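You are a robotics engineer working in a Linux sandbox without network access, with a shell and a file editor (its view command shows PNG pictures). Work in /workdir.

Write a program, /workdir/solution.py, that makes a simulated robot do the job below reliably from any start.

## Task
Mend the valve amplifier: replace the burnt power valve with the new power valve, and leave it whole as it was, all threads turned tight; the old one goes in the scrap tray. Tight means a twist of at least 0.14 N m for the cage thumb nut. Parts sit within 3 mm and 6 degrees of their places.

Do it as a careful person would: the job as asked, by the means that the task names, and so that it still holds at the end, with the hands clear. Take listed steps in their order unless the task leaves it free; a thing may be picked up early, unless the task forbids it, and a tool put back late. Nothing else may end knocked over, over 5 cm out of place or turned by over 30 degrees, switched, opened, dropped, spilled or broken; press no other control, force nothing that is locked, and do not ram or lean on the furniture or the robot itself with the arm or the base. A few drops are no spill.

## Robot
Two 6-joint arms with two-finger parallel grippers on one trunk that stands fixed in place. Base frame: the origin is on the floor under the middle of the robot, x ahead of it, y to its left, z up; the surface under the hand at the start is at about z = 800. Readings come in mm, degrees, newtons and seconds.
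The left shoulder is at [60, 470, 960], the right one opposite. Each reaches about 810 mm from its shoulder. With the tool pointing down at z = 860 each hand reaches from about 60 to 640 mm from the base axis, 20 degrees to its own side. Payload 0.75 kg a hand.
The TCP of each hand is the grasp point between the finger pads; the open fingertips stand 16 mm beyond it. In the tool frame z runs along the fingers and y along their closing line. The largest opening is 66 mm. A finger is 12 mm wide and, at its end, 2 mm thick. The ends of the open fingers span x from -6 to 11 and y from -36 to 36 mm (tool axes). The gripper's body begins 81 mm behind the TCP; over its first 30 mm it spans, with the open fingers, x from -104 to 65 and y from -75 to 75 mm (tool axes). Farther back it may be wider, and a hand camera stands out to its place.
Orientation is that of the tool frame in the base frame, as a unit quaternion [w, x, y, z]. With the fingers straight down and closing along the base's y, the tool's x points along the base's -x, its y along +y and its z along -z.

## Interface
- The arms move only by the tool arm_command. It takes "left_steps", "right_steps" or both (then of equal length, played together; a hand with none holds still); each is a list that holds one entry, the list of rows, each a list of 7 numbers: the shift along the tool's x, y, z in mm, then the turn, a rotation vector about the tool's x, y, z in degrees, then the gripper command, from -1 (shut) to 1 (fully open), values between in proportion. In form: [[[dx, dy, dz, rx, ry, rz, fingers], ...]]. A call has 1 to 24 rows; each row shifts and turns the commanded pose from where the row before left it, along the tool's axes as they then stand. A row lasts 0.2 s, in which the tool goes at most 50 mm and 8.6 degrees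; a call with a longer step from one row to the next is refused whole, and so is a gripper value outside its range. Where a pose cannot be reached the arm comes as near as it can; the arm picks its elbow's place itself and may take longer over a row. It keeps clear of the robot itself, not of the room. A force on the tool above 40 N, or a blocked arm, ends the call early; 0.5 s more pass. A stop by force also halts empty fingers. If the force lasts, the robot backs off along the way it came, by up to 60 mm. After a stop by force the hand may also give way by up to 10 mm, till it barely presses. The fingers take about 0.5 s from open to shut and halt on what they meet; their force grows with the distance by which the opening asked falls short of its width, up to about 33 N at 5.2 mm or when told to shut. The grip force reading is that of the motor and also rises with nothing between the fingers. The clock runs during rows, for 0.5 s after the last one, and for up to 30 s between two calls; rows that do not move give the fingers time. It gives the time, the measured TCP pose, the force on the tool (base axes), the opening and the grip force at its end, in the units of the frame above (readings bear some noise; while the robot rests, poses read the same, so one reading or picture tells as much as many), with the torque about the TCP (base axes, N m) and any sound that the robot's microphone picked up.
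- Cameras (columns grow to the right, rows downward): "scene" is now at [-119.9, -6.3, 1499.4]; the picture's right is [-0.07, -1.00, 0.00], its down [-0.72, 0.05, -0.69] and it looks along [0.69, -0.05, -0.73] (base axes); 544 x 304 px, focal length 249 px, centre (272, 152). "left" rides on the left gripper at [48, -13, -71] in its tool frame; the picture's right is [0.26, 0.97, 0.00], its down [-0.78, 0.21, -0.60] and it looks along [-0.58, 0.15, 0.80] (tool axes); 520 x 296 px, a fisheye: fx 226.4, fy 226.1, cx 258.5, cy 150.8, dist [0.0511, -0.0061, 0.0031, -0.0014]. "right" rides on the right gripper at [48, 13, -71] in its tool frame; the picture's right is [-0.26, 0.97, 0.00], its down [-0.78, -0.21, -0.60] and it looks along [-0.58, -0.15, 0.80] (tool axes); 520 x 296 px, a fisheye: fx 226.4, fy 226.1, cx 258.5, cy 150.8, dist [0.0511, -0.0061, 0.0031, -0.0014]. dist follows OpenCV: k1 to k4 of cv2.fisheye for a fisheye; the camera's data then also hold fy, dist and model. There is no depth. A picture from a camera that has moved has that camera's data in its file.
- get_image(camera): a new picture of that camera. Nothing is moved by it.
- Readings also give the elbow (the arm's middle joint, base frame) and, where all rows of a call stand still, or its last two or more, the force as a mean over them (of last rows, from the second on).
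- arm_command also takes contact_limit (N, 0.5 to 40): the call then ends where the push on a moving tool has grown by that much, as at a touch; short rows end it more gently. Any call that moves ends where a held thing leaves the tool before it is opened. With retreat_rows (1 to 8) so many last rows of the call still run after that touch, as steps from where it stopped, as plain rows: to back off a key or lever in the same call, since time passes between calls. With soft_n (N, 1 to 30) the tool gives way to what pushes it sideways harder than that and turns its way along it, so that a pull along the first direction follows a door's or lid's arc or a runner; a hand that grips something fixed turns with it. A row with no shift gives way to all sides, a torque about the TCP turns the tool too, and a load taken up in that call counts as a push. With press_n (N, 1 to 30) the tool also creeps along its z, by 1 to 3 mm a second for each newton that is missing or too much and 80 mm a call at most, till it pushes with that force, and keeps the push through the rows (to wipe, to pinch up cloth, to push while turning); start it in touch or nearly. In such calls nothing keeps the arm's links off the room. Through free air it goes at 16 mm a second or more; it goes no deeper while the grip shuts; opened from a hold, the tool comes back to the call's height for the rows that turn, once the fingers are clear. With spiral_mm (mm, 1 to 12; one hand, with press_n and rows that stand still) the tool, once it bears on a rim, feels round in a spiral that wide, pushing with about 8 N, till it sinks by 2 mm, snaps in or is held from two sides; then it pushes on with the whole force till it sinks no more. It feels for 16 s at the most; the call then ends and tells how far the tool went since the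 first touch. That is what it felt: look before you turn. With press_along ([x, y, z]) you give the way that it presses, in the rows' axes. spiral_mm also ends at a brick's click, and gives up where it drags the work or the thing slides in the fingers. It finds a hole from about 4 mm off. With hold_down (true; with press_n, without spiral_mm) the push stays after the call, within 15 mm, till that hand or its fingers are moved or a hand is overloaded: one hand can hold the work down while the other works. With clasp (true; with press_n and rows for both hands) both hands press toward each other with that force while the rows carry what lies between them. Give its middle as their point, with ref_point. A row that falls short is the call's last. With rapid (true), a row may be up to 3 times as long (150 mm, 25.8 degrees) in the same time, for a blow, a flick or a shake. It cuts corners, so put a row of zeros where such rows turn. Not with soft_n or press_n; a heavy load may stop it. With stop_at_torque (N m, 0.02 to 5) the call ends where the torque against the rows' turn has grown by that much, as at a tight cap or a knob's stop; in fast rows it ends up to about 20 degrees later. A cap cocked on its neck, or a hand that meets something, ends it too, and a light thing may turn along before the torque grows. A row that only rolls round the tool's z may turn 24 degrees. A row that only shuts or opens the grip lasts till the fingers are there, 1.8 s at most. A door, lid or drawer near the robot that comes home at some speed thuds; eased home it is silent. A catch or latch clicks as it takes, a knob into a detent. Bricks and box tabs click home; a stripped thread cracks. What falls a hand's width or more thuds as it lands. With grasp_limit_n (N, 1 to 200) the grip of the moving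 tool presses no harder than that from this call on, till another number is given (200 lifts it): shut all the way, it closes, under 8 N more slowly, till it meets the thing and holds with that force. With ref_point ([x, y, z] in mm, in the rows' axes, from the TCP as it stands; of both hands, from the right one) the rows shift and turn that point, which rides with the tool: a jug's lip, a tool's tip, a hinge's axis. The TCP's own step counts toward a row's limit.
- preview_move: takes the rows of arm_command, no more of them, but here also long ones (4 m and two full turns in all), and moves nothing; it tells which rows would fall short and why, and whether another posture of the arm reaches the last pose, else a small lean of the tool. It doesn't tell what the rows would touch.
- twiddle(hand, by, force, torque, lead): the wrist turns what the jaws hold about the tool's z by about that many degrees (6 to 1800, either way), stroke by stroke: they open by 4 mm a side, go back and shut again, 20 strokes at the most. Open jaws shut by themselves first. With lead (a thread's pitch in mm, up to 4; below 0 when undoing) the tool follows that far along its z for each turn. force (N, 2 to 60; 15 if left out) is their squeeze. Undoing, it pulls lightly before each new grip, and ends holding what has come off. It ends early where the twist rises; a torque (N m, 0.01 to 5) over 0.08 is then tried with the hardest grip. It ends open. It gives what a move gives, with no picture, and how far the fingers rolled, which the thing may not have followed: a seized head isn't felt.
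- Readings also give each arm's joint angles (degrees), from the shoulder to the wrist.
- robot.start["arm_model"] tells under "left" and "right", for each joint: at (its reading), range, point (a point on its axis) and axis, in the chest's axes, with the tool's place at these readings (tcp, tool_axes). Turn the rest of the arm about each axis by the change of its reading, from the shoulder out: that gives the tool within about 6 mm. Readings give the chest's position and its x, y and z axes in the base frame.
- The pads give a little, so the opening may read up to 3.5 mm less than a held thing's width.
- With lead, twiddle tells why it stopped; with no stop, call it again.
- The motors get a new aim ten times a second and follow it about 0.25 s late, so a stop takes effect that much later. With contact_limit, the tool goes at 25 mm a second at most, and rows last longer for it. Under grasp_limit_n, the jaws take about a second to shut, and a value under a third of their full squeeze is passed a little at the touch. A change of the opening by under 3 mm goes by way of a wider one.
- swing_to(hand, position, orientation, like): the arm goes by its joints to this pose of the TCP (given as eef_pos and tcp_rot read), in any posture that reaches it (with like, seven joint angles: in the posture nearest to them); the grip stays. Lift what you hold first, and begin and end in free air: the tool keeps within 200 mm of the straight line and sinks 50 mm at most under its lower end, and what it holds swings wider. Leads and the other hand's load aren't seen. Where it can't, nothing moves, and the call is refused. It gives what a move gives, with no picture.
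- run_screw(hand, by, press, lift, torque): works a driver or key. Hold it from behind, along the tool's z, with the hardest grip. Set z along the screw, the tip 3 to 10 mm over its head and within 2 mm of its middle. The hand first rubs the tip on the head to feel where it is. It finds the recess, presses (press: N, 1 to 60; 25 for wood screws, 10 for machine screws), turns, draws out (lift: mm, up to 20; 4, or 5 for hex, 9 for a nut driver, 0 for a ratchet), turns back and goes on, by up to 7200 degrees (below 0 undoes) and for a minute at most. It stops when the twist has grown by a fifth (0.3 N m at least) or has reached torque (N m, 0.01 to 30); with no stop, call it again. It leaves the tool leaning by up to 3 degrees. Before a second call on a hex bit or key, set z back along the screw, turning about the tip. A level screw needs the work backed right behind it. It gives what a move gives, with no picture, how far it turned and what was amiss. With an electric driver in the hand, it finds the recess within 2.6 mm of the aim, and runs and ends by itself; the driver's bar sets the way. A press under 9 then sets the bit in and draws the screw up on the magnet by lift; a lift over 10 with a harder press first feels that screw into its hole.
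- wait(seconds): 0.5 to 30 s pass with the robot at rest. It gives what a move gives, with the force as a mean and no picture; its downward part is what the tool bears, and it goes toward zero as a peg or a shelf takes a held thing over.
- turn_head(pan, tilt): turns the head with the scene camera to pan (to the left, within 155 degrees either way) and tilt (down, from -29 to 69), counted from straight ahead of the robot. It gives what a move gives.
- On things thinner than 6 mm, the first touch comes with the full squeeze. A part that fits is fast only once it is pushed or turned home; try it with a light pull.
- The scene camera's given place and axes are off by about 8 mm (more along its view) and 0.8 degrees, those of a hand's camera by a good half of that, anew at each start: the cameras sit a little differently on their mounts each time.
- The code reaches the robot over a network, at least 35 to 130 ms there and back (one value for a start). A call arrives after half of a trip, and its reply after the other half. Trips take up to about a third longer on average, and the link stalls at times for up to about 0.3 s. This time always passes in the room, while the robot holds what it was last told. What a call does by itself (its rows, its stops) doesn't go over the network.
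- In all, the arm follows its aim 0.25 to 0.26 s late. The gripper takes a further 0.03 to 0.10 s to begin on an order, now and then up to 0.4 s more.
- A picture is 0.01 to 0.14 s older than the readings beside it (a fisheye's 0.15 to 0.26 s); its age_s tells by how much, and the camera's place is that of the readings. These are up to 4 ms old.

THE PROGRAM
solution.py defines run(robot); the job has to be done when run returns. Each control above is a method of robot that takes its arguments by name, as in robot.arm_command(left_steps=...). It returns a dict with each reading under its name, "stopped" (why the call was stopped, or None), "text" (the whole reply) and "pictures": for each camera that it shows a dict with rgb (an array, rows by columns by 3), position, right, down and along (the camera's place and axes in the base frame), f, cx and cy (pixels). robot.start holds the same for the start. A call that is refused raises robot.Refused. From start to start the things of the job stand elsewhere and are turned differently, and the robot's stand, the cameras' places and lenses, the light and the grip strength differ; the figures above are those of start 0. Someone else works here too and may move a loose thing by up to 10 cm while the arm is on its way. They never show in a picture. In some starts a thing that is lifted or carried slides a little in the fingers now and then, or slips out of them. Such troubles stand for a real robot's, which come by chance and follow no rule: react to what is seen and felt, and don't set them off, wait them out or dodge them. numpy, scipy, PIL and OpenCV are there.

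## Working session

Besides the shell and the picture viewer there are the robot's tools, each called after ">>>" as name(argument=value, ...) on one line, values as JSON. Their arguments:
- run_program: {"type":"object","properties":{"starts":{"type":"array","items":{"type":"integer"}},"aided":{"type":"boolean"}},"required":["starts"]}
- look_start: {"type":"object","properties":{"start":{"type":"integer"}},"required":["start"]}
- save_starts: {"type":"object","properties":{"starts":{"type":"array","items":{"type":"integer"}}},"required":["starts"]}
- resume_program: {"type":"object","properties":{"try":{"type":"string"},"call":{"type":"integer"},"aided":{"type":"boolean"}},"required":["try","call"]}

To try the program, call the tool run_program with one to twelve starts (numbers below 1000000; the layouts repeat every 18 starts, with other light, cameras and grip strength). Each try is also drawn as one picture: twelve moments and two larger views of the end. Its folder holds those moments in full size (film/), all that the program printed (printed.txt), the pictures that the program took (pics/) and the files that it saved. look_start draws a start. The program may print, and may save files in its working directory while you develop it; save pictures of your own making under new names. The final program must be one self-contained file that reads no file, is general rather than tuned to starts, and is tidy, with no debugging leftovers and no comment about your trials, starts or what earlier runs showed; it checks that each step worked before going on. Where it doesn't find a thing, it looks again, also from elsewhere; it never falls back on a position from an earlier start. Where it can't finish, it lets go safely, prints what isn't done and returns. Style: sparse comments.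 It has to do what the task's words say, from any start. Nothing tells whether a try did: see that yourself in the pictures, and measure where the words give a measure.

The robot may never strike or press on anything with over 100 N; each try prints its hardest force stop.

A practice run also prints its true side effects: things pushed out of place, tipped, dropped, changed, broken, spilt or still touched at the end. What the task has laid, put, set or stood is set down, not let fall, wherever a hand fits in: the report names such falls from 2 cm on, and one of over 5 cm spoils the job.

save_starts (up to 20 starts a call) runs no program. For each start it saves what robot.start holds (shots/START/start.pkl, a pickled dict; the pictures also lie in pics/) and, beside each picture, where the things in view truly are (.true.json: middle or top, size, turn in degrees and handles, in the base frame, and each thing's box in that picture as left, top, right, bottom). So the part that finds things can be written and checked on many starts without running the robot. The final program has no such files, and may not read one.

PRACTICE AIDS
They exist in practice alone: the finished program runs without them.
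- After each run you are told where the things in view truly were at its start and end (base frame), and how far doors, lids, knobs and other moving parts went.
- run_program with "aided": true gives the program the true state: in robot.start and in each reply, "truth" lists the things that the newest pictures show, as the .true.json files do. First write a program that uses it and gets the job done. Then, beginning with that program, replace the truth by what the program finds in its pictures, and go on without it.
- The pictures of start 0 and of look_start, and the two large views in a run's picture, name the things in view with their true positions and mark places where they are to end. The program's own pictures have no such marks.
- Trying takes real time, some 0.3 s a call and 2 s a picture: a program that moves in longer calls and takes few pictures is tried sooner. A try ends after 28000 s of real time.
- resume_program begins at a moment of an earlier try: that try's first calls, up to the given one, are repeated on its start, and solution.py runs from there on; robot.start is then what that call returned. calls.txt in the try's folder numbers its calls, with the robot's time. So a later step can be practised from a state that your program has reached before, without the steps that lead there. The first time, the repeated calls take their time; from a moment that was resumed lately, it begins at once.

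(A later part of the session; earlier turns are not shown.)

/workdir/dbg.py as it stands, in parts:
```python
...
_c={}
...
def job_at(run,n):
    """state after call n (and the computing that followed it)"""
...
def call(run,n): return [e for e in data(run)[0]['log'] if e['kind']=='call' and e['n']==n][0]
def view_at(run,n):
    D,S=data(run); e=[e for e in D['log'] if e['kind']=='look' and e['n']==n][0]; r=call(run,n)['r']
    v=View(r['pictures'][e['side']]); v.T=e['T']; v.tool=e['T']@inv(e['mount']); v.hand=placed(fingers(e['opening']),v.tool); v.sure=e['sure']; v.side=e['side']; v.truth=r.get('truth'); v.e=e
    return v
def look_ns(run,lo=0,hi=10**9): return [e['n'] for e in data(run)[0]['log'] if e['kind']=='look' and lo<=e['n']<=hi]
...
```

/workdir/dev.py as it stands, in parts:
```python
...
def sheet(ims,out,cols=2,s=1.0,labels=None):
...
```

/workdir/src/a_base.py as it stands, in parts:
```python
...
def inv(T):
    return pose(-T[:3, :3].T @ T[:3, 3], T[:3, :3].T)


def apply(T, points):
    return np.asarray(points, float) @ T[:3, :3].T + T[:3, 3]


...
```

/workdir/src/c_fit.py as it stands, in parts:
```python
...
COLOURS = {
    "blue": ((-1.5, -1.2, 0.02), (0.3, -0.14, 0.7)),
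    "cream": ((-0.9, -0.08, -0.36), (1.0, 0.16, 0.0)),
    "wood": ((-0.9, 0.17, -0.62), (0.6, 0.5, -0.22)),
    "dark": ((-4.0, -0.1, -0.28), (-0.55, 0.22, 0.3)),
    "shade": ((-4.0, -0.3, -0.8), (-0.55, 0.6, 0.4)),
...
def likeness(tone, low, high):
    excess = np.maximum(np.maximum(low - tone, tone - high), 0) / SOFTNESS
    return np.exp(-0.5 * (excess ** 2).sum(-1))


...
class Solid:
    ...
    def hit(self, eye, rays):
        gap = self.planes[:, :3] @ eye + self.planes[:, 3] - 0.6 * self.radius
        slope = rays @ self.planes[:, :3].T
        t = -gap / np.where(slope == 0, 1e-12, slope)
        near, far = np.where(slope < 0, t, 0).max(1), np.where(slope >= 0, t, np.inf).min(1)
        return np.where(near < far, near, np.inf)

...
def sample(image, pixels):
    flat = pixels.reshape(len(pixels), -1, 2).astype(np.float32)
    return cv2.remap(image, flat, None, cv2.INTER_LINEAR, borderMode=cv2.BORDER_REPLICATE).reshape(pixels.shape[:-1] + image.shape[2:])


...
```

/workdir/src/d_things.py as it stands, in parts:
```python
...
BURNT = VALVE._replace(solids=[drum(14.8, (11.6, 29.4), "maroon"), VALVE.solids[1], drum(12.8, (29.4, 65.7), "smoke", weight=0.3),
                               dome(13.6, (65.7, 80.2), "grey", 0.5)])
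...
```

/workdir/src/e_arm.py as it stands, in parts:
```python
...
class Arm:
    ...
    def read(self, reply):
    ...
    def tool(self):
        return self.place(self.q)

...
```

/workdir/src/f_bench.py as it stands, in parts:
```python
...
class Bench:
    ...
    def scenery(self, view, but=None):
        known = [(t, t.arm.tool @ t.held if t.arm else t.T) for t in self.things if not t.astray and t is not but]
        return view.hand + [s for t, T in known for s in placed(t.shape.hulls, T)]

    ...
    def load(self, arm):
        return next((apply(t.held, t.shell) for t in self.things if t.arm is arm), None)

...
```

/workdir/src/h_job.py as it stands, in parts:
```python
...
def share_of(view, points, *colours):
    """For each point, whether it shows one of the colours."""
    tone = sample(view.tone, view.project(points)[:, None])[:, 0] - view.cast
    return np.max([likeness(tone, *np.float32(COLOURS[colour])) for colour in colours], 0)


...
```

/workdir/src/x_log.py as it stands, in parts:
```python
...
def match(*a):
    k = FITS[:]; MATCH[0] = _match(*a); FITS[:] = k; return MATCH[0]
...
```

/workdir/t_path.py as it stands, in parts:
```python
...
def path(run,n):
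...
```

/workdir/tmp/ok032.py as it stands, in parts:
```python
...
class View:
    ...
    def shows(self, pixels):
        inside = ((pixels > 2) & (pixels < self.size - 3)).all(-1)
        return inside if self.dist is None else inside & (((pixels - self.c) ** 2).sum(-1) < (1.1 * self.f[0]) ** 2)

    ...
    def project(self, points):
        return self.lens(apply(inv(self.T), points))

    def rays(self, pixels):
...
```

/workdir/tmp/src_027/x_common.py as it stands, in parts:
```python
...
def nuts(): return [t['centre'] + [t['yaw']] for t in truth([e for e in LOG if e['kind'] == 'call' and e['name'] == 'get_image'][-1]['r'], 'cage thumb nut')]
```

```bash
cd /workdir; export OMP_NUM_THREADS=1; python3 - <<'E'
from dbg import *
import re,glob
np.set_printoptions(precision=1,suppress=True,linewidth=200)
r='049_start1122'
for n in range(413,447):
    j=job_at(r,n); a=j.arms[1]; e=call(r,n); t=j.nuts[0]
    print(n,e['name'],'tool',a.tool[:3,3],'nut',(a.tool@t.held)[:3,3] if t.arm else None,'F',a.force,'amp',j.amp.T[:2,3],'sag',a.sag.round(2)[1:3])
for d in sorted(glob.glob('runs/049*')):
    r=d[5:]
    for n in map(int,re.findall(r'\[(\d+)\] hop',open(d+'/notes.txt').read())):
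        o=[]
        for k in (n-2,n-1,n):
            j=job_at(r,k); t=[t for t in j.things if t.arm][0]; a=t.arm
            o.append('%s F%s'%((inv(j.amp.T)@a.tool@t.held)[:3,3],a.force))
        print(r,n,*o)
E
```

```text
413 arm_command tool [ 36.9 -87.8 874.3] nut [ 36.9 -88.6 852.7] F [1.6 1.6 3.9] amp [-1.4 -1.4] sag [0.4 0.7]
414 arm_command tool [ 37.6 -86.9 884.5] nut [ 37.6 -87.7 862.9] F [-0.3  0.  -1.1] amp [-1.4 -1.4] sag [0.4 0.7]
415 get_image tool [ 37.6 -86.9 884.5] nut [ 37.5 -87.6 863. ] F [-0.3  0.  -1.1] amp [-1.6 -1.4] sag [0.4 0.7]
416 arm_command tool [ 38.1 -86.9 888.9] nut [ 38.1 -87.5 867.3] F [1.  2.4 0.4] amp [-1.6 -1.4] sag [0.5 0.7]
417 arm_command tool [ 12.1 -94.  875.8] nut [ 12.3 -95.  854.3] F [14.3 10.3 -1.8] amp [-1.6 -1.4] sag [1.4 0.6]
418 get_image tool [ 12.1 -94.  875.8] nut [ 12.3 -94.9 854.4] F [14.3 10.3 -1.8] amp [-1.6 -1.5] sag [1.4 0.6]
419 arm_command tool [  7.9 -95.4 883.6] nut [  8.  -96.3 862.1] F [ 9.9 -1.1 -4. ] amp [-1.6 -1.5] sag [1.6 0.8]
420 arm_command tool [  6.7 -94.4 889. ] nut [  6.9 -95.2 867.6] F [11.   0.2 -0.6] amp [-1.6 -1.5] sag [1.6 0.8]
421 arm_command tool [-18.1 -80.2 890. ] nut [-18.6 -80.7 868.6] F [-1.4  0.3 -0.9] amp [-1.6 -1.5] sag [1.5 0.8]
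422 arm_command tool [-13.2 -83.2 889.1] nut [-13.6 -83.8 867.6] F [-1.1 -0.7  0.8] amp [-1.6 -1.5] sag [1.5 0.8]
423 arm_command tool [ -4.1 -85.7 892.5] nut [ -4.2 -86.2 871. ] F [ 1.8  1.6 -0.1] amp [-1.6 -1.5] sag [1.5 0.5]
424 arm_command tool [ -4.  -86.7 889.6] nut [ -4.1 -87.2 868.1] F [0.  0.3 2.2] amp [-1.6 -1.5] sag [1.4 0.6]
425 arm_command tool [ -2.6 -88.8 891.7] nut [ -2.7 -89.5 870.2] F [-0.2 -0.6 -0.2] amp [-1.6 -1.5] sag [1.3 0.5]
426 arm_command tool [ -1.8 -88.  890.1] nut [ -1.8 -88.6 868.6] F [0.2 3.7 0. ] amp [-1.6 -1.5] sag [1.3 0.4]
427 arm_command tool [ -1.8 -88.4 889.6] nut [ -1.9 -89.  868.1] F [2.9 5.7 7. ] amp [-1.6 -1.5] sag [1.2 0.5]
428 arm_command tool [ -1.  -89.1 889.5] nut [ -1.  -89.7 868. ] F [2.7 4.2 3.5] amp [-1.6 -1.5] sag [1.1 0.6]
429 get_image tool [ -1.  -89.1 889.5] nut [ -1.  -89.6 868.1] F [2.7 4.2 3.5] amp [-7.2 -2. ] sag [1.1 0.6]
430 arm_command tool [ -6.6 -89.5 889.9] nut [ -6.4 -90.  868.5] F [2.7 2.8 6. ] amp [-7.2 -2. ] sag [0.9 0.5]
431 arm_command tool [ -7.1 -89.6 889.9] nut [ -7.1 -90.1 868.5] F [ 1.2 -0.6  2.8] amp [-7.2 -2. ] sag [0.8 0.5]
432 arm_command tool [ -7.2 -89.9 890. ] nut [ -7.1 -90.3 868.5] F [3.4 2.  6.6] amp [-7.2 -2. ] sag [0.6 0.6]
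433 arm_command tool [ -9.1 -90.5 890. ] nut [ -9.2 -91.  868.5] F [ 0.7 -1.8  1.9] amp [-7.2 -2. ] sag [0.5 0.6]
434 arm_command tool [-10.3 -89.7 889.7] nut [-10.3 -90.3 868.3] F [-1.3 -3.1  2. ] amp [-7.2 -2. ] sag [0.3 0.6]
435 arm_command tool [-10.7 -89.4 889.7] nut [-10.8 -90.  868.2] F [ 0.7 -1.1  4.2] amp [-7.2 -2. ] sag [0.2 0.6]
436 arm_command tool [-10.4 -88.7 889.8] nut [-10.5 -89.1 868.3] F [-3.4 -4.   2.8] amp [-7.2 -2. ] sag [0.  0.7]
437 arm_command tool [-10.4 -88.6 889.8] nut [-10.5 -89.1 868.4] F [-0.9 -1.5  4.9] amp [-7.2 -2. ] sag [-0.   0.6]
438 arm_command tool [-10.6 -87.8 889. ] nut [-10.7 -88.2 867.6] F [-1.5 -2.4  8.8] amp [-7.2 -2. ] sag [-0.1  0.6]
439 arm_command tool [-10.6 -87.9 889. ] nut [-10.6 -88.3 867.5] F [ 1.1  2.  10.7] amp [-7.2 -2. ] sag [-0.2  0.6]
440 arm_command tool [-10.5 -87.8 889.3] nut [-10.5 -88.3 867.8] F [ 1.5  1.2 11.3] amp [-7.2 -2. ] sag [-0.3  0.5]
441 arm_command tool [-10.5 -87.7 889. ] nut None F [-0.5  0.8 18.6] amp [-7.2 -2. ] sag [-0.3  0.5]
442 arm_command tool [ -9.7 -87.7 889.2] nut None F [-2.9 -2.8 -1.3] amp [-7.2 -2. ] sag [-0.3  0.5]
443 wait tool [ -9.7 -87.7 889.2] nut None F [-0.9 -1.  -0.5] amp [-7.2 -2. ] sag [-0.3  0.5]
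444 swing_to tool [-11.2 -88.5 882.9] nut None F [-2.8 -5.9  0. ] amp [-7.2 -2. ] sag [-0.3  0.5]
445 arm_command tool [-12.9 -88.9 907.2] nut None F [-1.8 -4.4  0. ] amp [-7.2 -2. ] sag [0.5 0.2]
446 arm_command tool [-12.5 -89.8 901.2] nut None F [3.4 4.1 0.1] amp [-7.2 -2. ] sag [1.4 0.4]
049_start1008 152 [  0.1 -86.9 866.5] F[-1.   0.2 -3.1] [  0.1 -86.8 869.9] F[ 1.1  3.  -1.1] [ 35.5 -89.3 868.7] F[-2.4 -2.9 -1.2]
049_start1008 236 [ -0.4  88.3 865.7] F[ 0.1 -1.  -3.2] [ -0.4  88.3 866.3] F[ 1.3 -2.1 -1.2] [ 35.9  88.7 867.1] F[-0.1 -0.8 -0.8]
049_start1008 381 [ 34.7 -89.1 864.6] F[-1.   0.8 -2.4] [ 33.9 -90.  867.9] F[ 1.3  1.7 -0.5] [  1.  -87.6 869.5] F[3.1 3.8 0.9]
049_start1008 508 [ 35.8  87.6 862.8] F[ 0.2  0.7 -3.2] [ 35.5  87.9 867.2] F[-1.1  1.7 -1.2] [ -1.2  86.8 870.2] F[-0.2  0.5 -0.2]
049_start1027 153 [  1.2 -87.9 865.1] F[-0.4 -0.3 -2.5] [  0.9 -87.6 867.2] F[-0.9  0.5 -0.5] [ 36.4 -88.9 867.6] F[-2.8  2.3 -1.2]
049_start1027 231 [ -0.5  88.4 865.5] F[-0.2  0.2 -2.6] [ -1.   89.1 866.5] F[-1.7 -0.2 -1. ] [ 35.9  88.  868. ] F[ 0.6 -0.6 -0.6]
049_start1027 378 [ 36.2 -88.3 863.6] F[-1.4 -0.7 -2.9] [ 35.7 -87.8 869.2] F[-1.   0.8 -0.4] [  0.8 -88.7 869.5] F[ 1.7 -1.6 -0.2]
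049_start1027 510 [ 34.5  88.  865.5] F[-0.1 -0.6 -3.1] [ 34.5  88.3 869.8] F[ 1.8 -0.2 -0.6] [  1.2  86.8 870.9] F[ 2.  -1.8  0.4]
049_start1046 139 [  0.8 -87.3 866.3] F[-0.2 -0.1 -2.3] [  1.9 -86.4 868.5] F[ 1.6  2.  -0.2] [ 35.  -88.2 869. ] F[ 0.6  1.5 -0.1]
049_start1046 225 [ -0.4  88.6 867.1] F[ 0.4 -0.9 -3. ] [ -0.3  88.8 867.9] F[-0.7 -0.2 -1.2] [ 35.8  88.  871.3] F[0.7 0.  0.4]
049_start1046 395 [ 36.1 -87.9 862.8] F[ 0.3 -0.4 -2.6] [ 36.  -88.1 868.8] F[-0.3  0.7 -0.6] [ -1.1 -88.1 869.1] F[1.5 1.6 0.4]
049_start1046 501 [ 36.5  86.5 863.7] F[ 0.5 -1.4 -2.5] [ 36.5  86.3 863.8] F[ 0.5 -1.4 -2.5] [ 35.4  85.6 906.7] F[ 1.  -1.5 -1.2]
049_start1065 139 [ -0.  -87.9 865.1] F[-1.   0.4 -1.6] [ -0.6 -87.7 869.3] F[-3.5  3.3 -2.1] [ 37.1 -87.  863.7] F[ 4.7 -3.9  0.9]
049_start1065 219 [ -1.4  88.3 867.4] F[ 0.5 -1.6 -1.8] [ -2.1  88.8 870.2] F[-0.7  0.6 -1.9] [ 35.6  88.8 869. ] F[0.5 0.7 0.1]
049_start1065 433 [ 35.4 -87.7 863.2] F[-1.   1.7 -3. ] [ 35.9 -88.3 870.9] F[ 3.9 -4.   0.3] [ -0.5 -88.1 867.6] F[-1.   1.1 -0.7]
049_start1065 554 [ 34.2  87.9 865.4] F[-0.5  0.2 -2.3] [ 34.2  88.3 869.1] F[ 0.  -0.1 -1.1] [  0.8  87.  872. ] F[ 0.7 -0.6  0. ]
049_start1084 160 [  0.5 -88.7 866.3] F[ 0.5  0.5 -2.7] [  1.4 -90.2 868.6] F[ 2.9 -3.3 -1.1] [ 36.8 -87.5 869.8] F[ 3.2 -5.2  1.2]
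049_start1084 241 [ -0.7  89.  865.7] F[-0.3 -0.9 -2.1] [ -1.1  90.  867.6] F[-0.7  0.2 -0.3] [ 35.4  88.7 868.2] F[-1.7  1.3 -1.2]
049_start1084 408 [ 35.3 -89.2 865.9] F[ 1.2  2.  -1.4] [ 36.1 -88.7 869.5] F[3.2 3.2 0.6] [ -0.3 -88.8 869.8] F[ 0.5 -0.3 -0.7]
049_start1084 532 [ 36.4  88.3 863.7] F[-0.2  0.6 -2.8] [ 35.   89.4 867.9] F[-0.6  1.6 -1.5] [  1.1  86.4 870.6] F[ 1.4 -1.7  1.3]
049_start1103 149 [  1.6 -87.2 865.7] F[ 0.1  1.1 -2.3] [  2.8 -86.4 869.6] F[ 0.9  0.3 -0.1] [ 36.  -87.1 869.8] F[-1.3 -2.4 -0.8]
049_start1103 247 [  1.5  86.9 867. ] F[-0.1 -0.6 -1.2] [  2.7  85.6 871.5] F[ 1.4 -2.8  0.6] [ 35.   90.1 871.1] F[ 0.  -0.5  0.2]
049_start1103 427 [ 38.  -86.  860.6] F[ 0.7 -0.2 -2.6] [ 38.3 -85.4 867.1] F[-0.5 -1.6 -1. ] [  0.2 -86.4 868.7] F[1.6 1.6 0.1]
049_start1103 558 [ 37.   86.8 862.7] F[-0.4  0.4 -2.1] [ 39.   84.8 870.6] F[-0.3  0.8  0.6] [  0.4  89.1 863.8] F[ 0.2  1.2 -1.3]
049_start1122 166 [  0.7 -86.9 870.7] F[ 0.5  1.8 -2.3] [  1.2 -85.7 873.7] F[ 0.5  0.6 -0.5] [ 35.7 -87.3 875.2] F[-1.7 -1.2 -0.7]
049_start1122 260 [ -0.3  88.7 868.6] F[ 0.6  0.2 -1.4] [  0.6  87.9 872.6] F[-0.3 -1.5  0.4] [ 35.3  88.5 870.7] F[-1.5  1.8 -1.4]
049_start1122 417 [ 38.4 -86.5 863. ] F[-0.3  0.  -1.1] [ 39.  -86.5 867.3] F[1.  2.4 0.4] [ 13.1 -93.7 854.3] F[14.3 10.3 -1.8]
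049_start1122 461 [ -0.5 -84.1 874.4] F[-0.5  0.1 -1.8] [ -0.2 -84.2 876. ] F[-1.1 -0.8 -0.9] [ -1.4 -88.5 877.5] F[-1.6 -2.9 -2.1]
049_start1141 168 [ -0.2 -88.1 867. ] F[-0.5 -0.4 -1.8] [  0.5 -87.3 871.7] F[1.2 1.1 0.7] [ 35.6 -89.  869.1] F[1.3 3.1 0.7]
049_start1141 260 [  1.5  88.  867.6] F[ 0.9 -1.1 -2.7] [  2.4  88.1 868.9] F[-0.7  0.9 -0.8] [ 36.9  88.8 870.8] F[-0.5  0.8 -1.7]
049_start1141 419 [ 36.9 -85.5 871.6] F[ 0.  -0.1 -1.5] [ 38.4 -82.9 882.4] F[-2.6 -2.1 -1.8] [ -0.  -88.9 876. ] F[-1.6 -1.9 -1.1]
049_start1141 546 [ 37.2  87.8 860.1] F[-0.1 -0.7 -2.8] [ 36.9  89.3 864.3] F[ 2.2 -1.9 -0.2] [  1.5  87.9 869.6] F[ 2.  -1.3 -1. ]
049_start1160 167 [  0.8 -86.7 867.4] F[ 0.8  2.5 -1.3] [  1.  -86.1 871.7] F[-1.1 -2.4 -0.9] [ 35.4 -88.2 865.9] F[ 1.2  0.7 -0.8]
049_start1160 250 [  0.5  88.2 866.4] F[ 1.  -0.3 -2.1] [  0.3  88.1 867.6] F[ 1.4 -1.5 -0.3] [ 35.9  88.7 868.8] F[ 0.5 -0.8 -0.7]
049_start1160 437 [ 35.7 -88.3 864.6] F[-1.  -0.9 -2.3] [ 35.5 -88.7 871.1] F[3.  3.2 0.3] [ -0.  -88.3 866.8] F[-1.3 -2.  -1. ]
049_start1160 563 [ 35.8  88.  860.9] F[ 0.1 -0.5 -2.2] [ 35.2  89.3 865.5] F[ 0.2  0.3 -1. ] [  1.1  87.7 870.7] F[ 1.4 -2.3  0.3]
049_start1179 149 [  0.4 -88.1 868.2] F[ 0.6 -0.3 -1.9] [  0.2 -87.8 869.6] F[ 0.  -0.6 -0.5] [ 36.4 -88.6 870.3] F[ 2.4 -2.2  0.2]
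049_start1179 245 [ -0.3  88.6 866.5] F[ 0.7  0.1 -2. ] [ -0.3  88.6 868.6] F[ 1.3 -0.4 -0.6] [ 34.8  88.1 868.6] F[ 0.3  0.5 -1.2]
049_start1179 414 [ 37.8 -89.1 861.4] F[-0.2  0.  -2.6] [ 39.5 -91.  868.3] F[ 2.6 -2.5 -0.2] [ -1.2 -89.2 867.9] F[-0.2  0.1 -1.6]
049_start1179 518 [ 34.6  88.  860.7] F[ 0.9  0.7 -2.9] [ 33.7  88.5 866.3] F[ 0.8  0.2 -0.8] [  0.1  86.9 870.6] F[ 1.7 -1.  -0.6]
049_start1198 147 [  0.7 -87.  868.7] F[ 0.1  0.  -2.4] [  1.2 -86.3 870.8] F[2.8 3.5 0.8] [ 35.4 -89.  870.7] F[ 2.   2.3 -0.7]
049_start1198 238 [  0.4  87.7 864.8] F[ 1.7 -0.7 -1.2] [ -1.2  89.1 865.8] F[-1.3  1.6 -1.7] [ 36.1  88.5 867. ] F[ 0.4 -0.1 -0.8]
049_start1217 164 [  0.  -88.3 867.9] F[ 0.   0.1 -2.5] [  0.5 -88.5 870. ] F[ 2.3  1.  -0.3] [ 36.  -88.  869.2] F[ 4.5  3.3 -0.2]
049_start1217 248 [  0.2  88.6 867.1] F[ 0.3 -1.  -1.9] [ -0.3  88.6 868.9] F[ 1.2 -1.1 -0.4] [ 36.7  88.5 870.5] F[ 1.1 -0.9  0.4]
049_start1217 407 [ 37.4 -85.9 865.1] F[-1.6 -2.  -1.4] [ 37.1 -86.1 868.7] F[2.9 3.8 0.8] [  6.1 -92.2 861.6] F[ 3.2 -1.3 -2.2]
049_start1217 536 [ 35.8  85.7 859.8] F[ 0.2 -0.7 -1.6] [ 36.3  85.2 864.7] F[ 2.9 -2.7 -0.6] [  0.6  87.  869.7] F[ 1.1 -0.6  0.5]
```

```bash
cd /workdir; export OMP_NUM_THREADS=1; python3 - <<'E'
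from dbg import *
r='049_start1122'
ns=look_ns(r,415,475)[:9]
sheet([view_at(r,n).rgb.astype(np.uint8) for n in ns],'a.png',3,1.0,ns)
print(call(r,442)['r']['text'][:600])
E
```

```text
clock: 980.7
left_eef_pos: [210.7, 370.5, 1122.4]
left_tcp_rot: [0.009, 0.001, 1.0, -0.005]
left_wrist_force: [0.4, -0.7, -0.9]
left_mean force: [-0.23, -0.04, 0.04]
left_torque: [0.01, 0.01, -0.03]
left_opening: 66.1
left_grip_force: 0.1
left_joint angles: [33.5, -33.0, 0.0, 107.9, -0.1, 103.9, 33.4]
left_elbow: [-34.0, 532.8, 1244.0]
right_eef_pos: [343.9, -3.3, 890.1]
right_tcp_rot: [0.02, -0.685, 0.728, 0.0]
right_wrist_force: [-2.9, -2.8, -1.3]
right_mean force: [-0.88, -2.0, 0.17]
right_torque: [0.11, -0.01, -0.03]
right_opening: 33.6
right_grip_force: 0.1
right_joint angles: [58.9, 41.6
```

View /workdir/tmp/a.png

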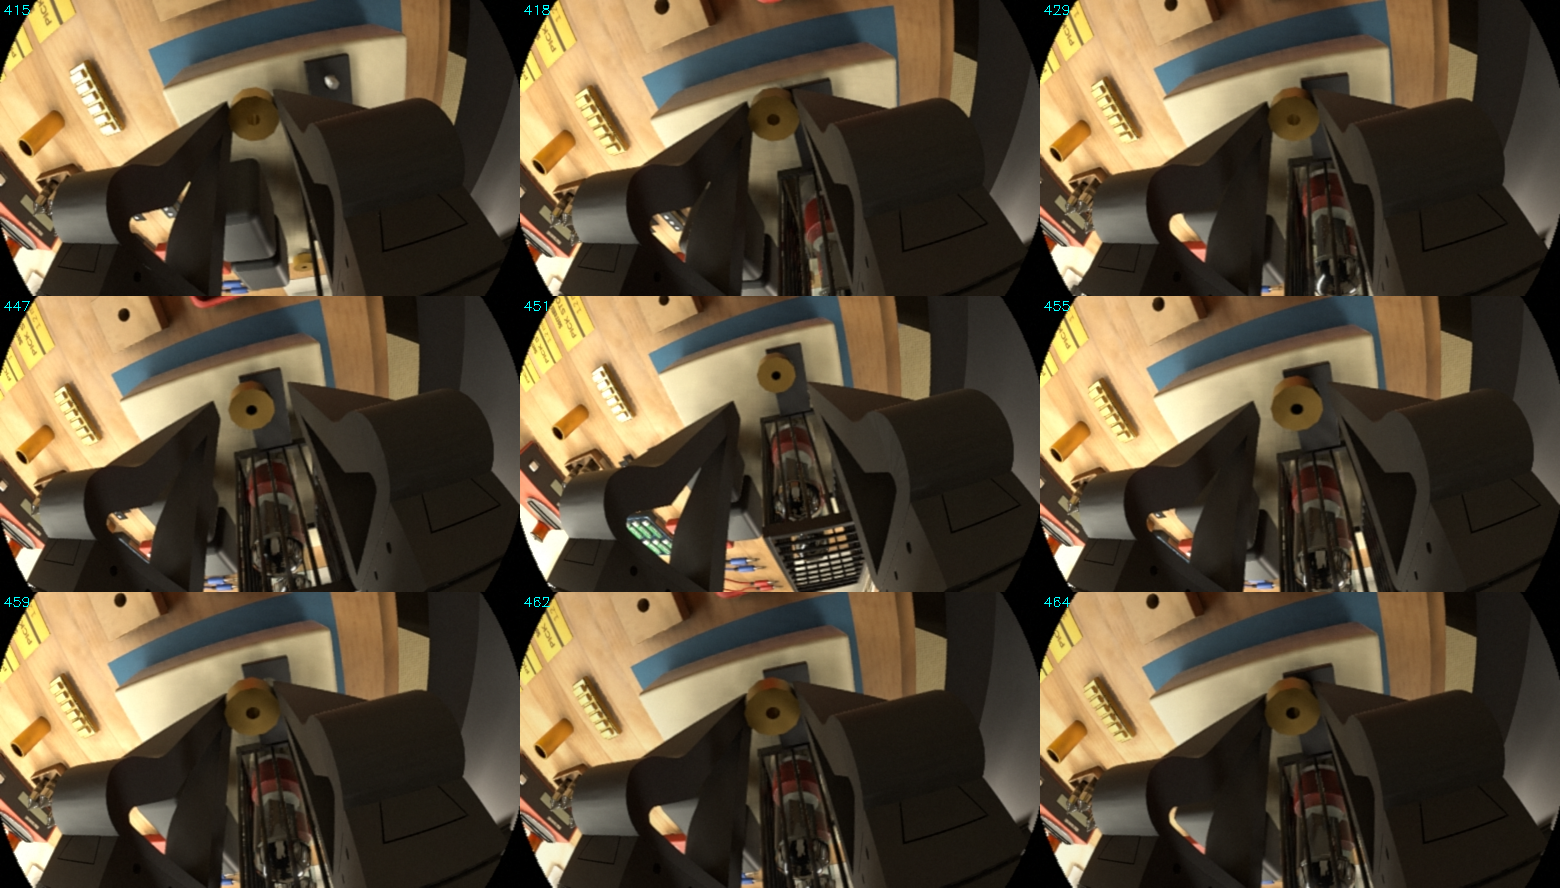

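```bash
cd /workdir; export OMP_NUM_THREADS=1; python3 - <<'E'
from dbg import *
r='049_start1198'
j=job_at(r,276); v=view_at(r,276)
points = apply(j.tray.T, list(itertools.product(range(-48, 49, 4), range(-32, 33, 4), [14])))
px=v.project(points); rays=v.rays(px)
seen = v.shows(px) & np.isinf([s.hit(v.T[:3, 3], rays) for s in v.hand]).all(0)
bad=seen & (share_of(v, points, "red", "maroon") < 0.5)
print(seen.sum(),bad.sum(),v.T[:3,2], v.cast)
im=cv2.resize(v.rgb.astype(np.uint8),None,fx=3,fy=3,interpolation=cv2.INTER_CUBIC)
for p,b in zip(px[seen],bad[seen]): cv2.circle(im,tuple(((p+.5)*3).astype(int)),1,(0,255,0) if b else (0,0,255),-1)
sheet([im],'a.png',1)
E
grep -h "lower(thumb" runs/04[59]*/notes.txt | awk '{print $6}' | sort -n | tr '\n' ' '
```

```text
425 37 [ 0.72 -0.42 -0.56] [4.52 0.   0.02]
-1.08 -0.65 -0.55 -0.52 -0.39 -0.36 -0.32 -0.32 -0.18 -0.18 -0.11 -0.09 -0.09 -0.08 -0.06 -0.01 -0.01 0.03 0.04 0.04 0.05 0.07 0.08 0.08 0.09 0.10 0.13 0.14 0.15 0.16 0.17 0.17 0.18 0.18 0.21 0.22 0.24 0.24 0.24 0.25 0.25 0.26 0.26 0.27 0.27 0.27 0.29 0.29 0.32 0.34 0.34 0.35 0.36 0.36 0.36 0.37 0.37 0.40 0.41 0.42 0.44 0.46 0.47 0.47 0.48 0.50 0.51 0.52 0.54 0.54 0.55 0.58 0.60 0.61 0.62 0.66 0.67 0.70 0.72 0.72 0.75 0.82 0.83 0.85 0.89 0.97 1.09 1.21 1.22 1.56 2.16 5.69 6.48 
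```

View /workdir/tmp/a.png

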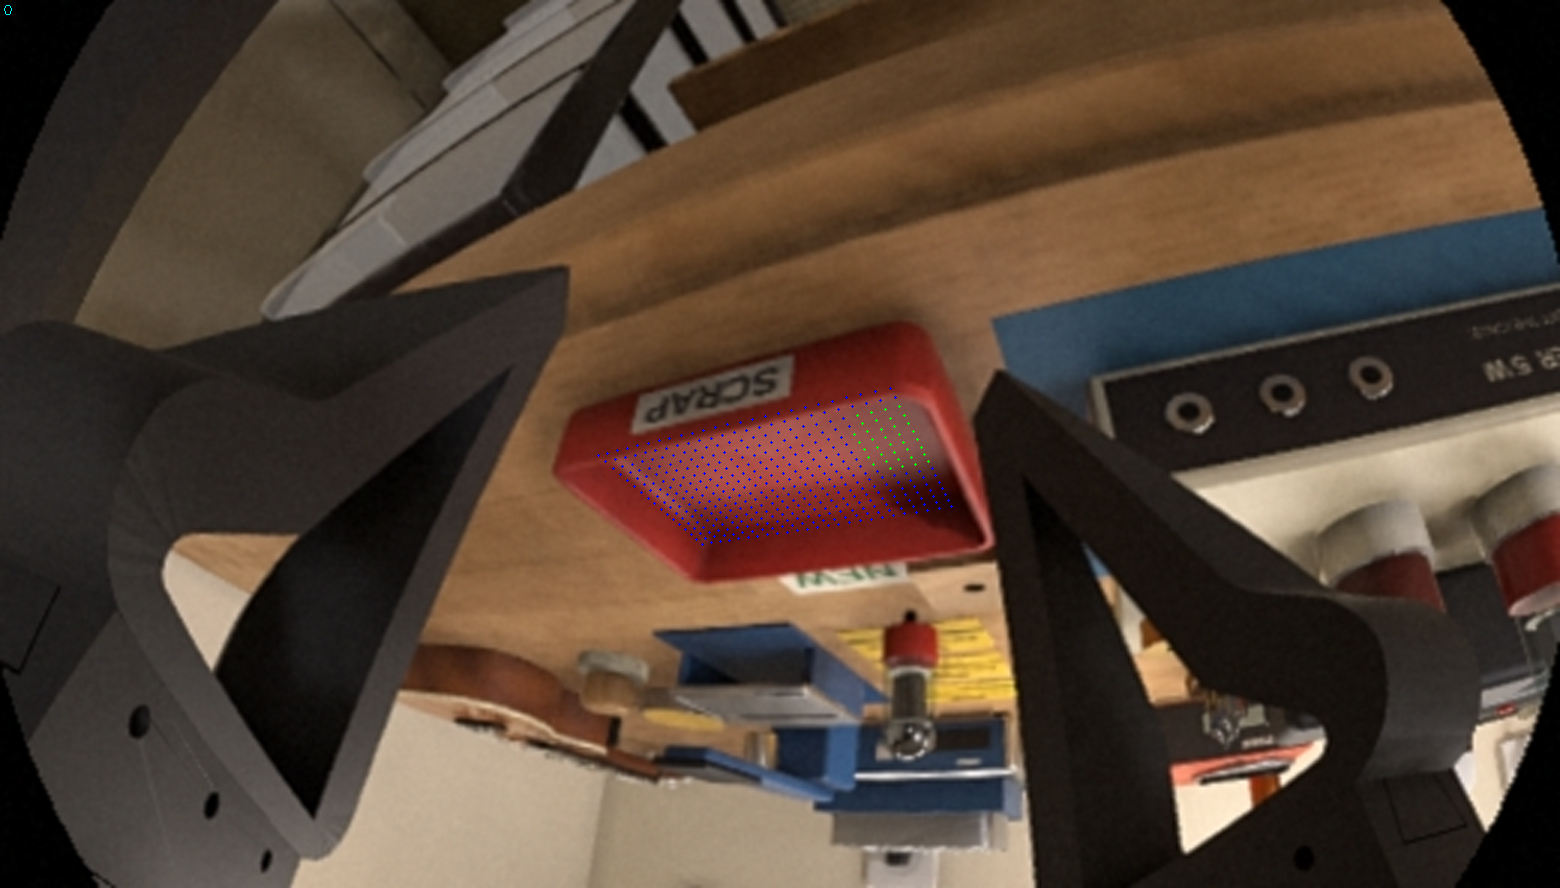

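```bash
cd /workdir; export OMP_NUM_THREADS=1; cat > t_fill.py <<'E'
from dbg import *
import re,glob,dbg
out=[]
for d in sorted(glob.glob('runs/0[34]*_start*')):
    r=d[5:]
    if not os.path.exists(d+'/notes.txt'): continue
    ns=re.findall(r'\[(\d+)\] tray_is_filled\(\) -> (\w+)',open(d+'/notes.txt').read())
    for n,res in ns:
        try:
            j=job_at(r,int(n)); v=view_at(r,int(n))
        except Exception as e: print(r,n,e); continue
        if j.old.T is None: continue
        loc=apply(inv(j.tray.T),apply(j.old.T,j.old.centre)); inside=abs(loc[0])<55 and abs(loc[1])<40
        points = apply(j.tray.T, list(itertools.product(range(-48, 49, 4), range(-32, 33, 4), [14])))
        px=v.project(points); rays=v.rays(px)
        seen = v.shows(px) & np.isinf([s.hit(v.T[:3, 3], rays) for s in v.hand]).all(0)
        tone=(sample(v.tone,px[:,None])[:,0]-v.cast)[seen]
        out.append((r,int(n),inside,res,tone,v.T[2,2],match(v,BURNT,j.old.T,j.scenery(v,j.old)) if inside else 0))
    dbg._c.clear()
pickle.dump(out,open('tmp/fill.pkl','wb'))
E
python3 t_fill.py; python3 - <<'E'
from dbg import *
np.set_printoptions(precision=2,suppress=True,linewidth=200)
D=pickle.load(open('tmp/fill.pkl','rb'))
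L=lambda t,*cs: np.max([likeness(t,*np.float32(COLOURS[c])) for c in cs],0)
tests=dict(old=lambda t:(L(t,'red','maroon')<0.5).sum(), rg30=lambda t:(t[:,1]<0.3).sum(), rg25=lambda t:(t[:,1]<0.25).sum(), rg20=lambda t:(t[:,1]<0.2).sum(),
 smoke=lambda t:(L(t,'smoke','dark')>0.5).sum(), d=lambda t:((t[:,1]<0.4)&(t[:,0]<-0.7)).sum(), d2=lambda t:((t[:,1]<0.45)&(t[:,0]<-0.9)).sum(),white=lambda t:(L(t,'white','grey')>0.5).sum())
for k,f in tests.items():
    print(k,'empty',sorted(int(f(d[4])) for d in D if not d[2])[-8:],'filled',sorted(int(f(d[4])) for d in D if d[2])[:8])
print(len(D),sum(d[2] for d in D),np.sort([d[6] for d in D if d[2]]))
E
```

```text
Traceback (most recent call last):
  File "/workdir/t_fill.py", line 6, in <module>
    if not os.path.exists(d+'/notes.txt'): continue
           ^^
NameError: name 'os' is not defined. Did you forget to import 'os'?
Traceback (most recent call last):
  File "<stdin>", line 3, in <module>
FileNotFoundError: [Errno 2] No such file or directory: 'tmp/fill.pkl'
```

```bash
cd /workdir; export OMP_NUM_THREADS=1; sed -i 's/import re,glob,dbg/import re,glob,dbg,os/' t_fill.py; python3 t_fill.py; cat > t_fill2.py <<'E'
from dbg import *
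np.set_printoptions(precision=2,suppress=True,linewidth=200)
D=pickle.load(open('tmp/fill.pkl','rb'))
L=lambda t,*cs: np.max([likeness(t,*np.float32(COLOURS[c])) for c in cs],0)
tests=dict(old=lambda t:(L(t,'red','maroon')<0.5).sum(), rg30=lambda t:(t[:,1]<0.3).sum(), rg25=lambda t:(t[:,1]<0.25).sum(), rg20=lambda t:(t[:,1]<0.2).sum(),
 smoke=lambda t:(L(t,'smoke','dark')>0.5).sum(), smoke1=lambda t:(L(t,'smoke')>0.5).sum(), d=lambda t:((t[:,1]<0.4)&(t[:,0]<-0.7)).sum(), d2=lambda t:((t[:,1]<0.45)&(t[:,0]<-0.9)).sum(),white=lambda t:(L(t,'white','grey')>0.5).sum(),
 sg=lambda t:(L(t,'smoke','grey')>0.5).sum())
for k,f in tests.items():
    print(k,'empty',sorted(int(f(d[4])) for d in D if not d[2])[-8:],'filled',sorted(int(f(d[4])) for d in D if d[2])[:8])
print(len(D),sum(d[2] for d in D),np.sort([d[6] for d in D if d[2]]))
E
python3 t_fill2.py
```

```text
old empty [0, 0, 0, 0, 0, 0, 0, 37] filled [25, 92, 98, 113, 114, 115, 116, 117]
rg30 empty [0, 0, 0, 0, 0, 0, 0, 0] filled [0, 80, 81, 81, 91, 93, 94, 95]
rg25 empty [0, 0, 0, 0, 0, 0, 0, 0] filled [0, 54, 61, 62, 64, 65, 65, 67]
rg20 empty [0, 0, 0, 0, 0, 0, 0, 0] filled [0, 26, 30, 31, 32, 32, 33, 33]
smoke empty [0, 0, 0, 0, 0, 0, 0, 0] filled [0, 78, 83, 87, 88, 90, 90, 91]
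smoke1 empty [0, 0, 0, 0, 0, 0, 0, 0] filled [0, 78, 81, 85, 86, 87, 88, 88]
d empty [0, 0, 0, 0, 0, 0, 0, 0] filled [0, 64, 68, 72, 73, 73, 74, 74]
d2 empty [0, 0, 0, 0, 0, 0, 0, 0] filled [0, 58, 60, 63, 64, 65, 67, 68]
white empty [0, 0, 0, 0, 0, 0, 0, 0] filled [0, 68, 73, 73, 77, 78, 82, 83]
sg empty [0, 0, 0, 0, 0, 0, 0, 0] filled [0, 90, 94, 105, 106, 107, 107, 110]
76 38 [0.   0.08 0.09 0.1  0.11 0.11 0.11 0.11 0.12 0.12 0.12 0.12 0.12 0.12 0.12 0.12 0.12 0.12 0.12 0.13 0.13 0.13 0.13 0.14 0.14 0.14 0.14 0.14 0.14 0.15 0.15 0.15 0.15 0.15 0.17 0.17 0.19 0.19]
```

```bash
cd /workdir; export OMP_NUM_THREADS=1; python3 - <<'E'
from dbg import *
D=pickle.load(open('tmp/fill.pkl','rb'))
L=lambda t,*cs: np.max([likeness(t,*np.float32(COLOURS[c])) for c in cs],0)
for d in D:
    if d[2] and (L(d[4],'smoke')>0.5).sum()<60: print(d[:4],len(d[4]))
E
for s in 1065 1103 1160 1179 1217; do echo "#### $s"; grep -v ' look ' runs/049_start$s/notes.txt | sed 's/  */ /g' | cut -c1-190 | grep -B2 -A9 '!!' | head -44; done
```

```text
('044_start243', 296, np.True_, 'False') 425
#### 1065
== [344] t=835 step 9 put the cage back
 [344] plan(cage amplifier) -> (left T[ 0. -3.3 84. ]/[127.3 127.3 0. ] T[ 5.22 180.12 808.36]/[ 0. 0. 89.8] 1.00) T=T[ 5.22 180.12 808.36]/[ 0. 0. 89.8]
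 [347] check !! Trouble('the cage is not where it was') m 0.27 [np.float64(0.02), np.float64(0.28)]
 [349] recover() -> None
== [349] t=846 step 9 put the cage back
 [355] confirm(cage) -> True T=T[ 2.24 234.27 808.3 ]/[-0. 0. 93.9]
 [355] find(cage) -> None T=T[ 2.24 234.27 808.3 ]/[-0. 0. 93.9]
 [355] plan(cage amplifier) -> None T=T[ 2.24 234.27 808.3 ]/[-0. 0. 93.9]
 [355] plan(cage board) -> (left T[ 0. 33.19 83.15]/[ 119.3 -119.3 15.7] T[ 2.24 234.27 808.3 ]/[-0. 0. 93.9] 1.00) T=T[ 2.24 234.27 808.3 ]/[-0. 0. 93.9]
 [358] check(cage ) -> None T=T[ 1.92 234.37 808.3 ]/[-0. 0. 94.1] fit 247 0.8 slid 0.8 [0.05 0.07] m 0.9
 [363] check(cage 1.50) -> None T=T[ 1.89 234.44 808.31]/[-0. 0. 94.1] fit 302 0.78 slid 0.76 [0.1 0.03] m 0.89
 [368] close(cage left) -> None held=T[-0.07 33.05 82.68]/[ 119.5 -119.2 15.7] F [-0.1 0. -0.6] o 51.1
#### 1103
#### 1160
#### 1179
#### 1217
== [347] t=808 step 9 put the cage back
 [347] plan(cage amplifier) -> (left T[ 0. -3.3 84. ]/[127.3 127.3 0. ] T[ 6.08 180.17 808.35]/[ 0. 0. 89.9] 1.00) T=T[ 6.08 180.17 808.35]/[ 0. 0. 89.9]
 [351] check !! Trouble('the cage is not where it was') m 0.17 [np.float64(0.02), np.float64(0.21)]
 [353] recover() -> None
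== [353] t=823 step 9 put the cage back
 [359] confirm(cage) -> True T=T[ -7.67 152.53 808.35]/[ 0. 0. 88.2]
 [359] find(cage) -> None T=T[ -7.67 152.53 808.35]/[ 0. 0. 88.2]
 [359] plan(cage amplifier) -> (left T[ 0. -3.3 84. ]/[127.3 127.3 0. ] T[ -7.67 152.53 808.35]/[ 0. 0. 88.2] 1.00) T=T[ -7.67 152.53 808.35]/[ 0. 0. 88.2]
 [361] check(cage ) -> None T=T[ -7.63 152.47 808.44]/[ 0. 0. 88.1] fit 218 0.58 slid 0.59 [0.05 0.18] m 0.67
 [364] check(cage 1.50) -> None T=T[ -7.61 152.5 808.55]/[ 0. 0. 87.9] fit 223 0.49 slid 0.5 [0.08 0.04] m 0.57
 [366] close(cage left) -> None held=T[ 0. -2.99 83.37]/[-127.2 -127.2 -0.1] F [-0.5 -0.2 0.4] o 51.2
 [369] check_held(cage) -> held=T[ 0.08 -2.97 83.32]/[127.2 127.3 0.1] F [ 1.3 -0.9 -0.4] o 51.2 fit 225 0.51 slid 0.54 [1.05 0.32]
```

```bash
cd /workdir; for s in 1179 1103; do echo "#### $s";  sed 's/  */ /g' runs/049_start$s/notes.txt | cut -c1-190 | awk '/step 2 /{f=1} /step 3 /{f=0} /step 8 /{f=1} /step 9 /{f=0} f' | grep -v ' look '; done
```

```text
#### 1179
== [63] t=156 step 2 find the new valve
 [70] confirm(new valve) -> True T=T[ 194.5 -197.73 814.76]/[-97.8 49.6 92.9]
 [70] find(new valve) -> None T=T[ 194.5 -197.73 814.76]/[-97.8 49.6 92.9]
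== [310] t=779 step 8 fit the new valve
 [310] plan(new valve amplifier) -> (left T[11.47 0. 50.66]/[ -0. -110. -0.] T[ 194.5 -197.73 814.76]/[-38. -88.8 -46.8] 1.00) T=T[ 194.5 -197.73 814.76]/[-97.8 49.6 92.9]
 [313] check(new valve ) -> None T=T[ 189.99 -204.54 814.75]/[-44.5 -87. -52.6] fit 5 0.04 slid 0.45 [8.15 8.06] m 0.68
 [315] recover() -> None
== [315] t=797 step 8 fit the new valve
 [315] plan(new valve amplifier) -> (left T[-10.26 0. 47.16]/[ 0. 100. 0.] T[ 189.99 -204.54 814.75]/[-95.3 41.2 77.3] 1.00) T=T[ 189.99 -204.54 814.75]/[-44.5 -87. -52.6]
 [318] check(new valve ) -> None T=T[ 186.78 -198.99 814.76]/[-97.6 38.1 80.2] fit 16 0.18 slid 0.55 [5.55 2.37] m 0.79
 [320] recover() -> None
== [320] t=815 step 8 fit the new valve
 [320] plan(new valve amplifier) -> (left T[11.47 0. 50.66]/[ -0. -110. -0.] T[ 186.78 -198.99 814.76]/[-41.1 -87.9 -49.5] 1.00) T=T[ 186.78 -198.99 814.76]/[-97.6 38.1 80.2]
 [323] check(new valve ) -> None T=T[ 188.9 -205.65 814.73]/[-46. -86.5 -53.8] fit 12 0.13 slid 0.45 [6.94 6.22] m 0.67
 [325] recover() -> None
== [325] t=833 step 8 fit the new valve
 [325] plan(new valve amplifier) -> (left T[-9.21 0. 48.86]/[ 0. 110. 0.] T[ 188.9 -205.65 814.73]/[-88.8 63.4 91.5] 1.00) T=T[ 188.9 -205.65 814.73]/[-46. -86.5 -53.8]
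 [328] check(new valve ) -> None T=T[ 186.82 -201.67 814.76]/[-91.1 61.7 93.3] fit 17 0.24 slid 0.46 [3.42 1.4 ] m 0.82
 [330] recover() -> None
== [330] t=850 step 8 fit the new valve
 [330] plan(new valve amplifier) -> (left T[-10.26 0. 47.16]/[ 0. 100. 0.] T[ 186.82 -201.67 814.76]/[-94.7 47.4 83.2] 1.00) T=T[ 186.82 -201.67 814.76]/[-91.1 61.7 93.3]
 [332] check(new valve ) -> None T=T[ 186.34 -199.48 814.87]/[-95.8 46.4 84.3] fit 47 0.56 slid 0.56 [0.5 0.63] m 0.79
 [339] check(new valve 1.50) -> None T=T[ 187.08 -199.83 815.07]/[-96.4 45.7 85.1] fit 66 0.61 slid 0.56 [0.38 0.02] m 0.78
 [344] close(new valve left) -> None held=T[-13.9 0.03 45.68]/[ 0.1 100.3 -0.1] F [ 2.3 -3. 0.4] o 25.4
 [347] check_held(new valve) -> held=T[-11.13 -0. 45.76]/[ 0.1 100.3 -0.1] F [ 1.5 -2.5 -0.8] o 25.4 fit 41 0.41 slid 0.67 [2.73 0.05]
 [350] check_held(new valve) -> held=T[-11.11 -0.01 45.79]/[ 0.1 100.3 -0.1] F [ 1.8 0.1 -0.6] o 25.4 fit 61 0.66 slid 0.59 [0.6 0.12]
 [352] check_held(new valve) -> held=T[-11.1 -0.03 45.82]/[ 0.1 100.2 -0.1] F [-1. 1.5 0.1] o 25.4 fit 54 0.6 slid 0.61 [0.53 0.08]
 [363] SOUND snap
 [364] lower(new valve 15) -> 0.12 held=T[-11.1 -0.03 45.82]/[ 0.1 100.2 -0.1] F [-5. 4.9 7.2] o 25.4
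 [364] goes_in(new valve 11) -> True held=T[-11.1 -0.03 45.82]/[ 0.1 100.2 -0.1]
 [365] put(new valve amplifier 11) -> left T=T[ -0.39 -27.19 855.5 ]/[ 0. 0. 15.2]
 [367] check(new valve ) -> None T=T[ -0.22 -27.38 855.52]/[-0. 0. 15.2] fit 41 0.63 slid 0.68 [2.8 0. ] m 0.71
#### 1103
== [63] t=144 step 2 find the new valve
 [69] confirm(new valve) -> True T=T[-82.63 -6.45 824.97]/[-77. 65.7 76.2]
 [69] find(new valve) -> None T=T[-82.63 -6.45 824.97]/[-77. 65.7 76.2]
== [329] t=774 step 8 fit the new valve
 [329] plan(new valve amplifier) -> (left T[-4.51 0. 55.15]/[ 0. 110. 0.] T[-82.63 -6.45 824.97]/[-77. 65.7 76.2] 1.00) T=T[-82.63 -6.45 824.97]/[-77. 65.7 76.2]
 [334] check(new valve ) -> None T=T[-78.23 -9.95 825.02]/[-77.4 65.5 76.5] fit 12 0.14 slid 0.4 [5.67 0.57] m 0.72
 [336] recover() -> None
== [336] t=795 step 8 fit the new valve
 [336] plan(new valve amplifier) -> (left T[-4.51 0. 55.15]/[ 0. 110. 0.] T[-78.23 -9.95 825.02]/[-80.3 59.4 71.1] 1.00) T=T[-78.23 -9.95 825.02]/[-77.4 65.5 76.5]
 [338] check(new valve ) -> None T=T[-78.69 -10.22 825.02]/[-80.3 59.5 71. ] fit 34 0.35 slid 0.38 [0.55 0.27] m 0.76
 [341] check(new valve 1.50) -> None T=T[-80. -6.62 825.08]/[-80.3 59.9 70.6] fit 44 0.4 slid 0.57 [2.22 0.65] m 0.9
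 [344] close(new valve left) -> None held=T[-4.47 0. 54.74]/[ -0. 110.1 -0.2] F [ 1.2 -1. 0.7] o 25.6
 [347] check_held(new valve) -> held=T[-5.27 0.13 55.6 ]/[ 0. 108.2 -0.1] F [ 0.5 0.1 -0.5] o 25.6 fit 51 0.38 slid 0.6 [1.41 1.93]
 [350] check_held(new valve) -> held=T[-5.22 0.18 55.7 ]/[ 0. 108.1 -0.1] F [-0.5 -0.2 -0.9] o 25.6 fit 44 0.46 slid 0.5 [0.79 1.19]
 [353] check_held(new valve) -> held=T[-5.18 0.2 55.74]/[ 0. 108.1 -0.1] F [ 0.2 -1.5 -1.3] o 25.6 fit 48 0.45 slid 0.47 [0.85 1.22]
 [369] SOUND snap
 [370] lower(new valve 15) -> -0.20 held=T[-5.18 0.2 55.74]/[ 0. 108.1 -0.1] F [-6. 6.7 6.2] o 25.6
 [370] goes_in(new valve 11) -> True held=T[-5.18 0.2 55.74]/[ 0. 108.1 -0.1]
 [371] put(new valve amplifier 11) -> left T=T[ -1.62 -26.49 855.5 ]/[0. 0. 0.9]
 [373] check(new valve ) -> None T=T[ -3.44 -27.11 855.49]/[-0. -0. 0.9] fit 15 0.19 slid 0.34 [2.03 0. ] m 0.77
```

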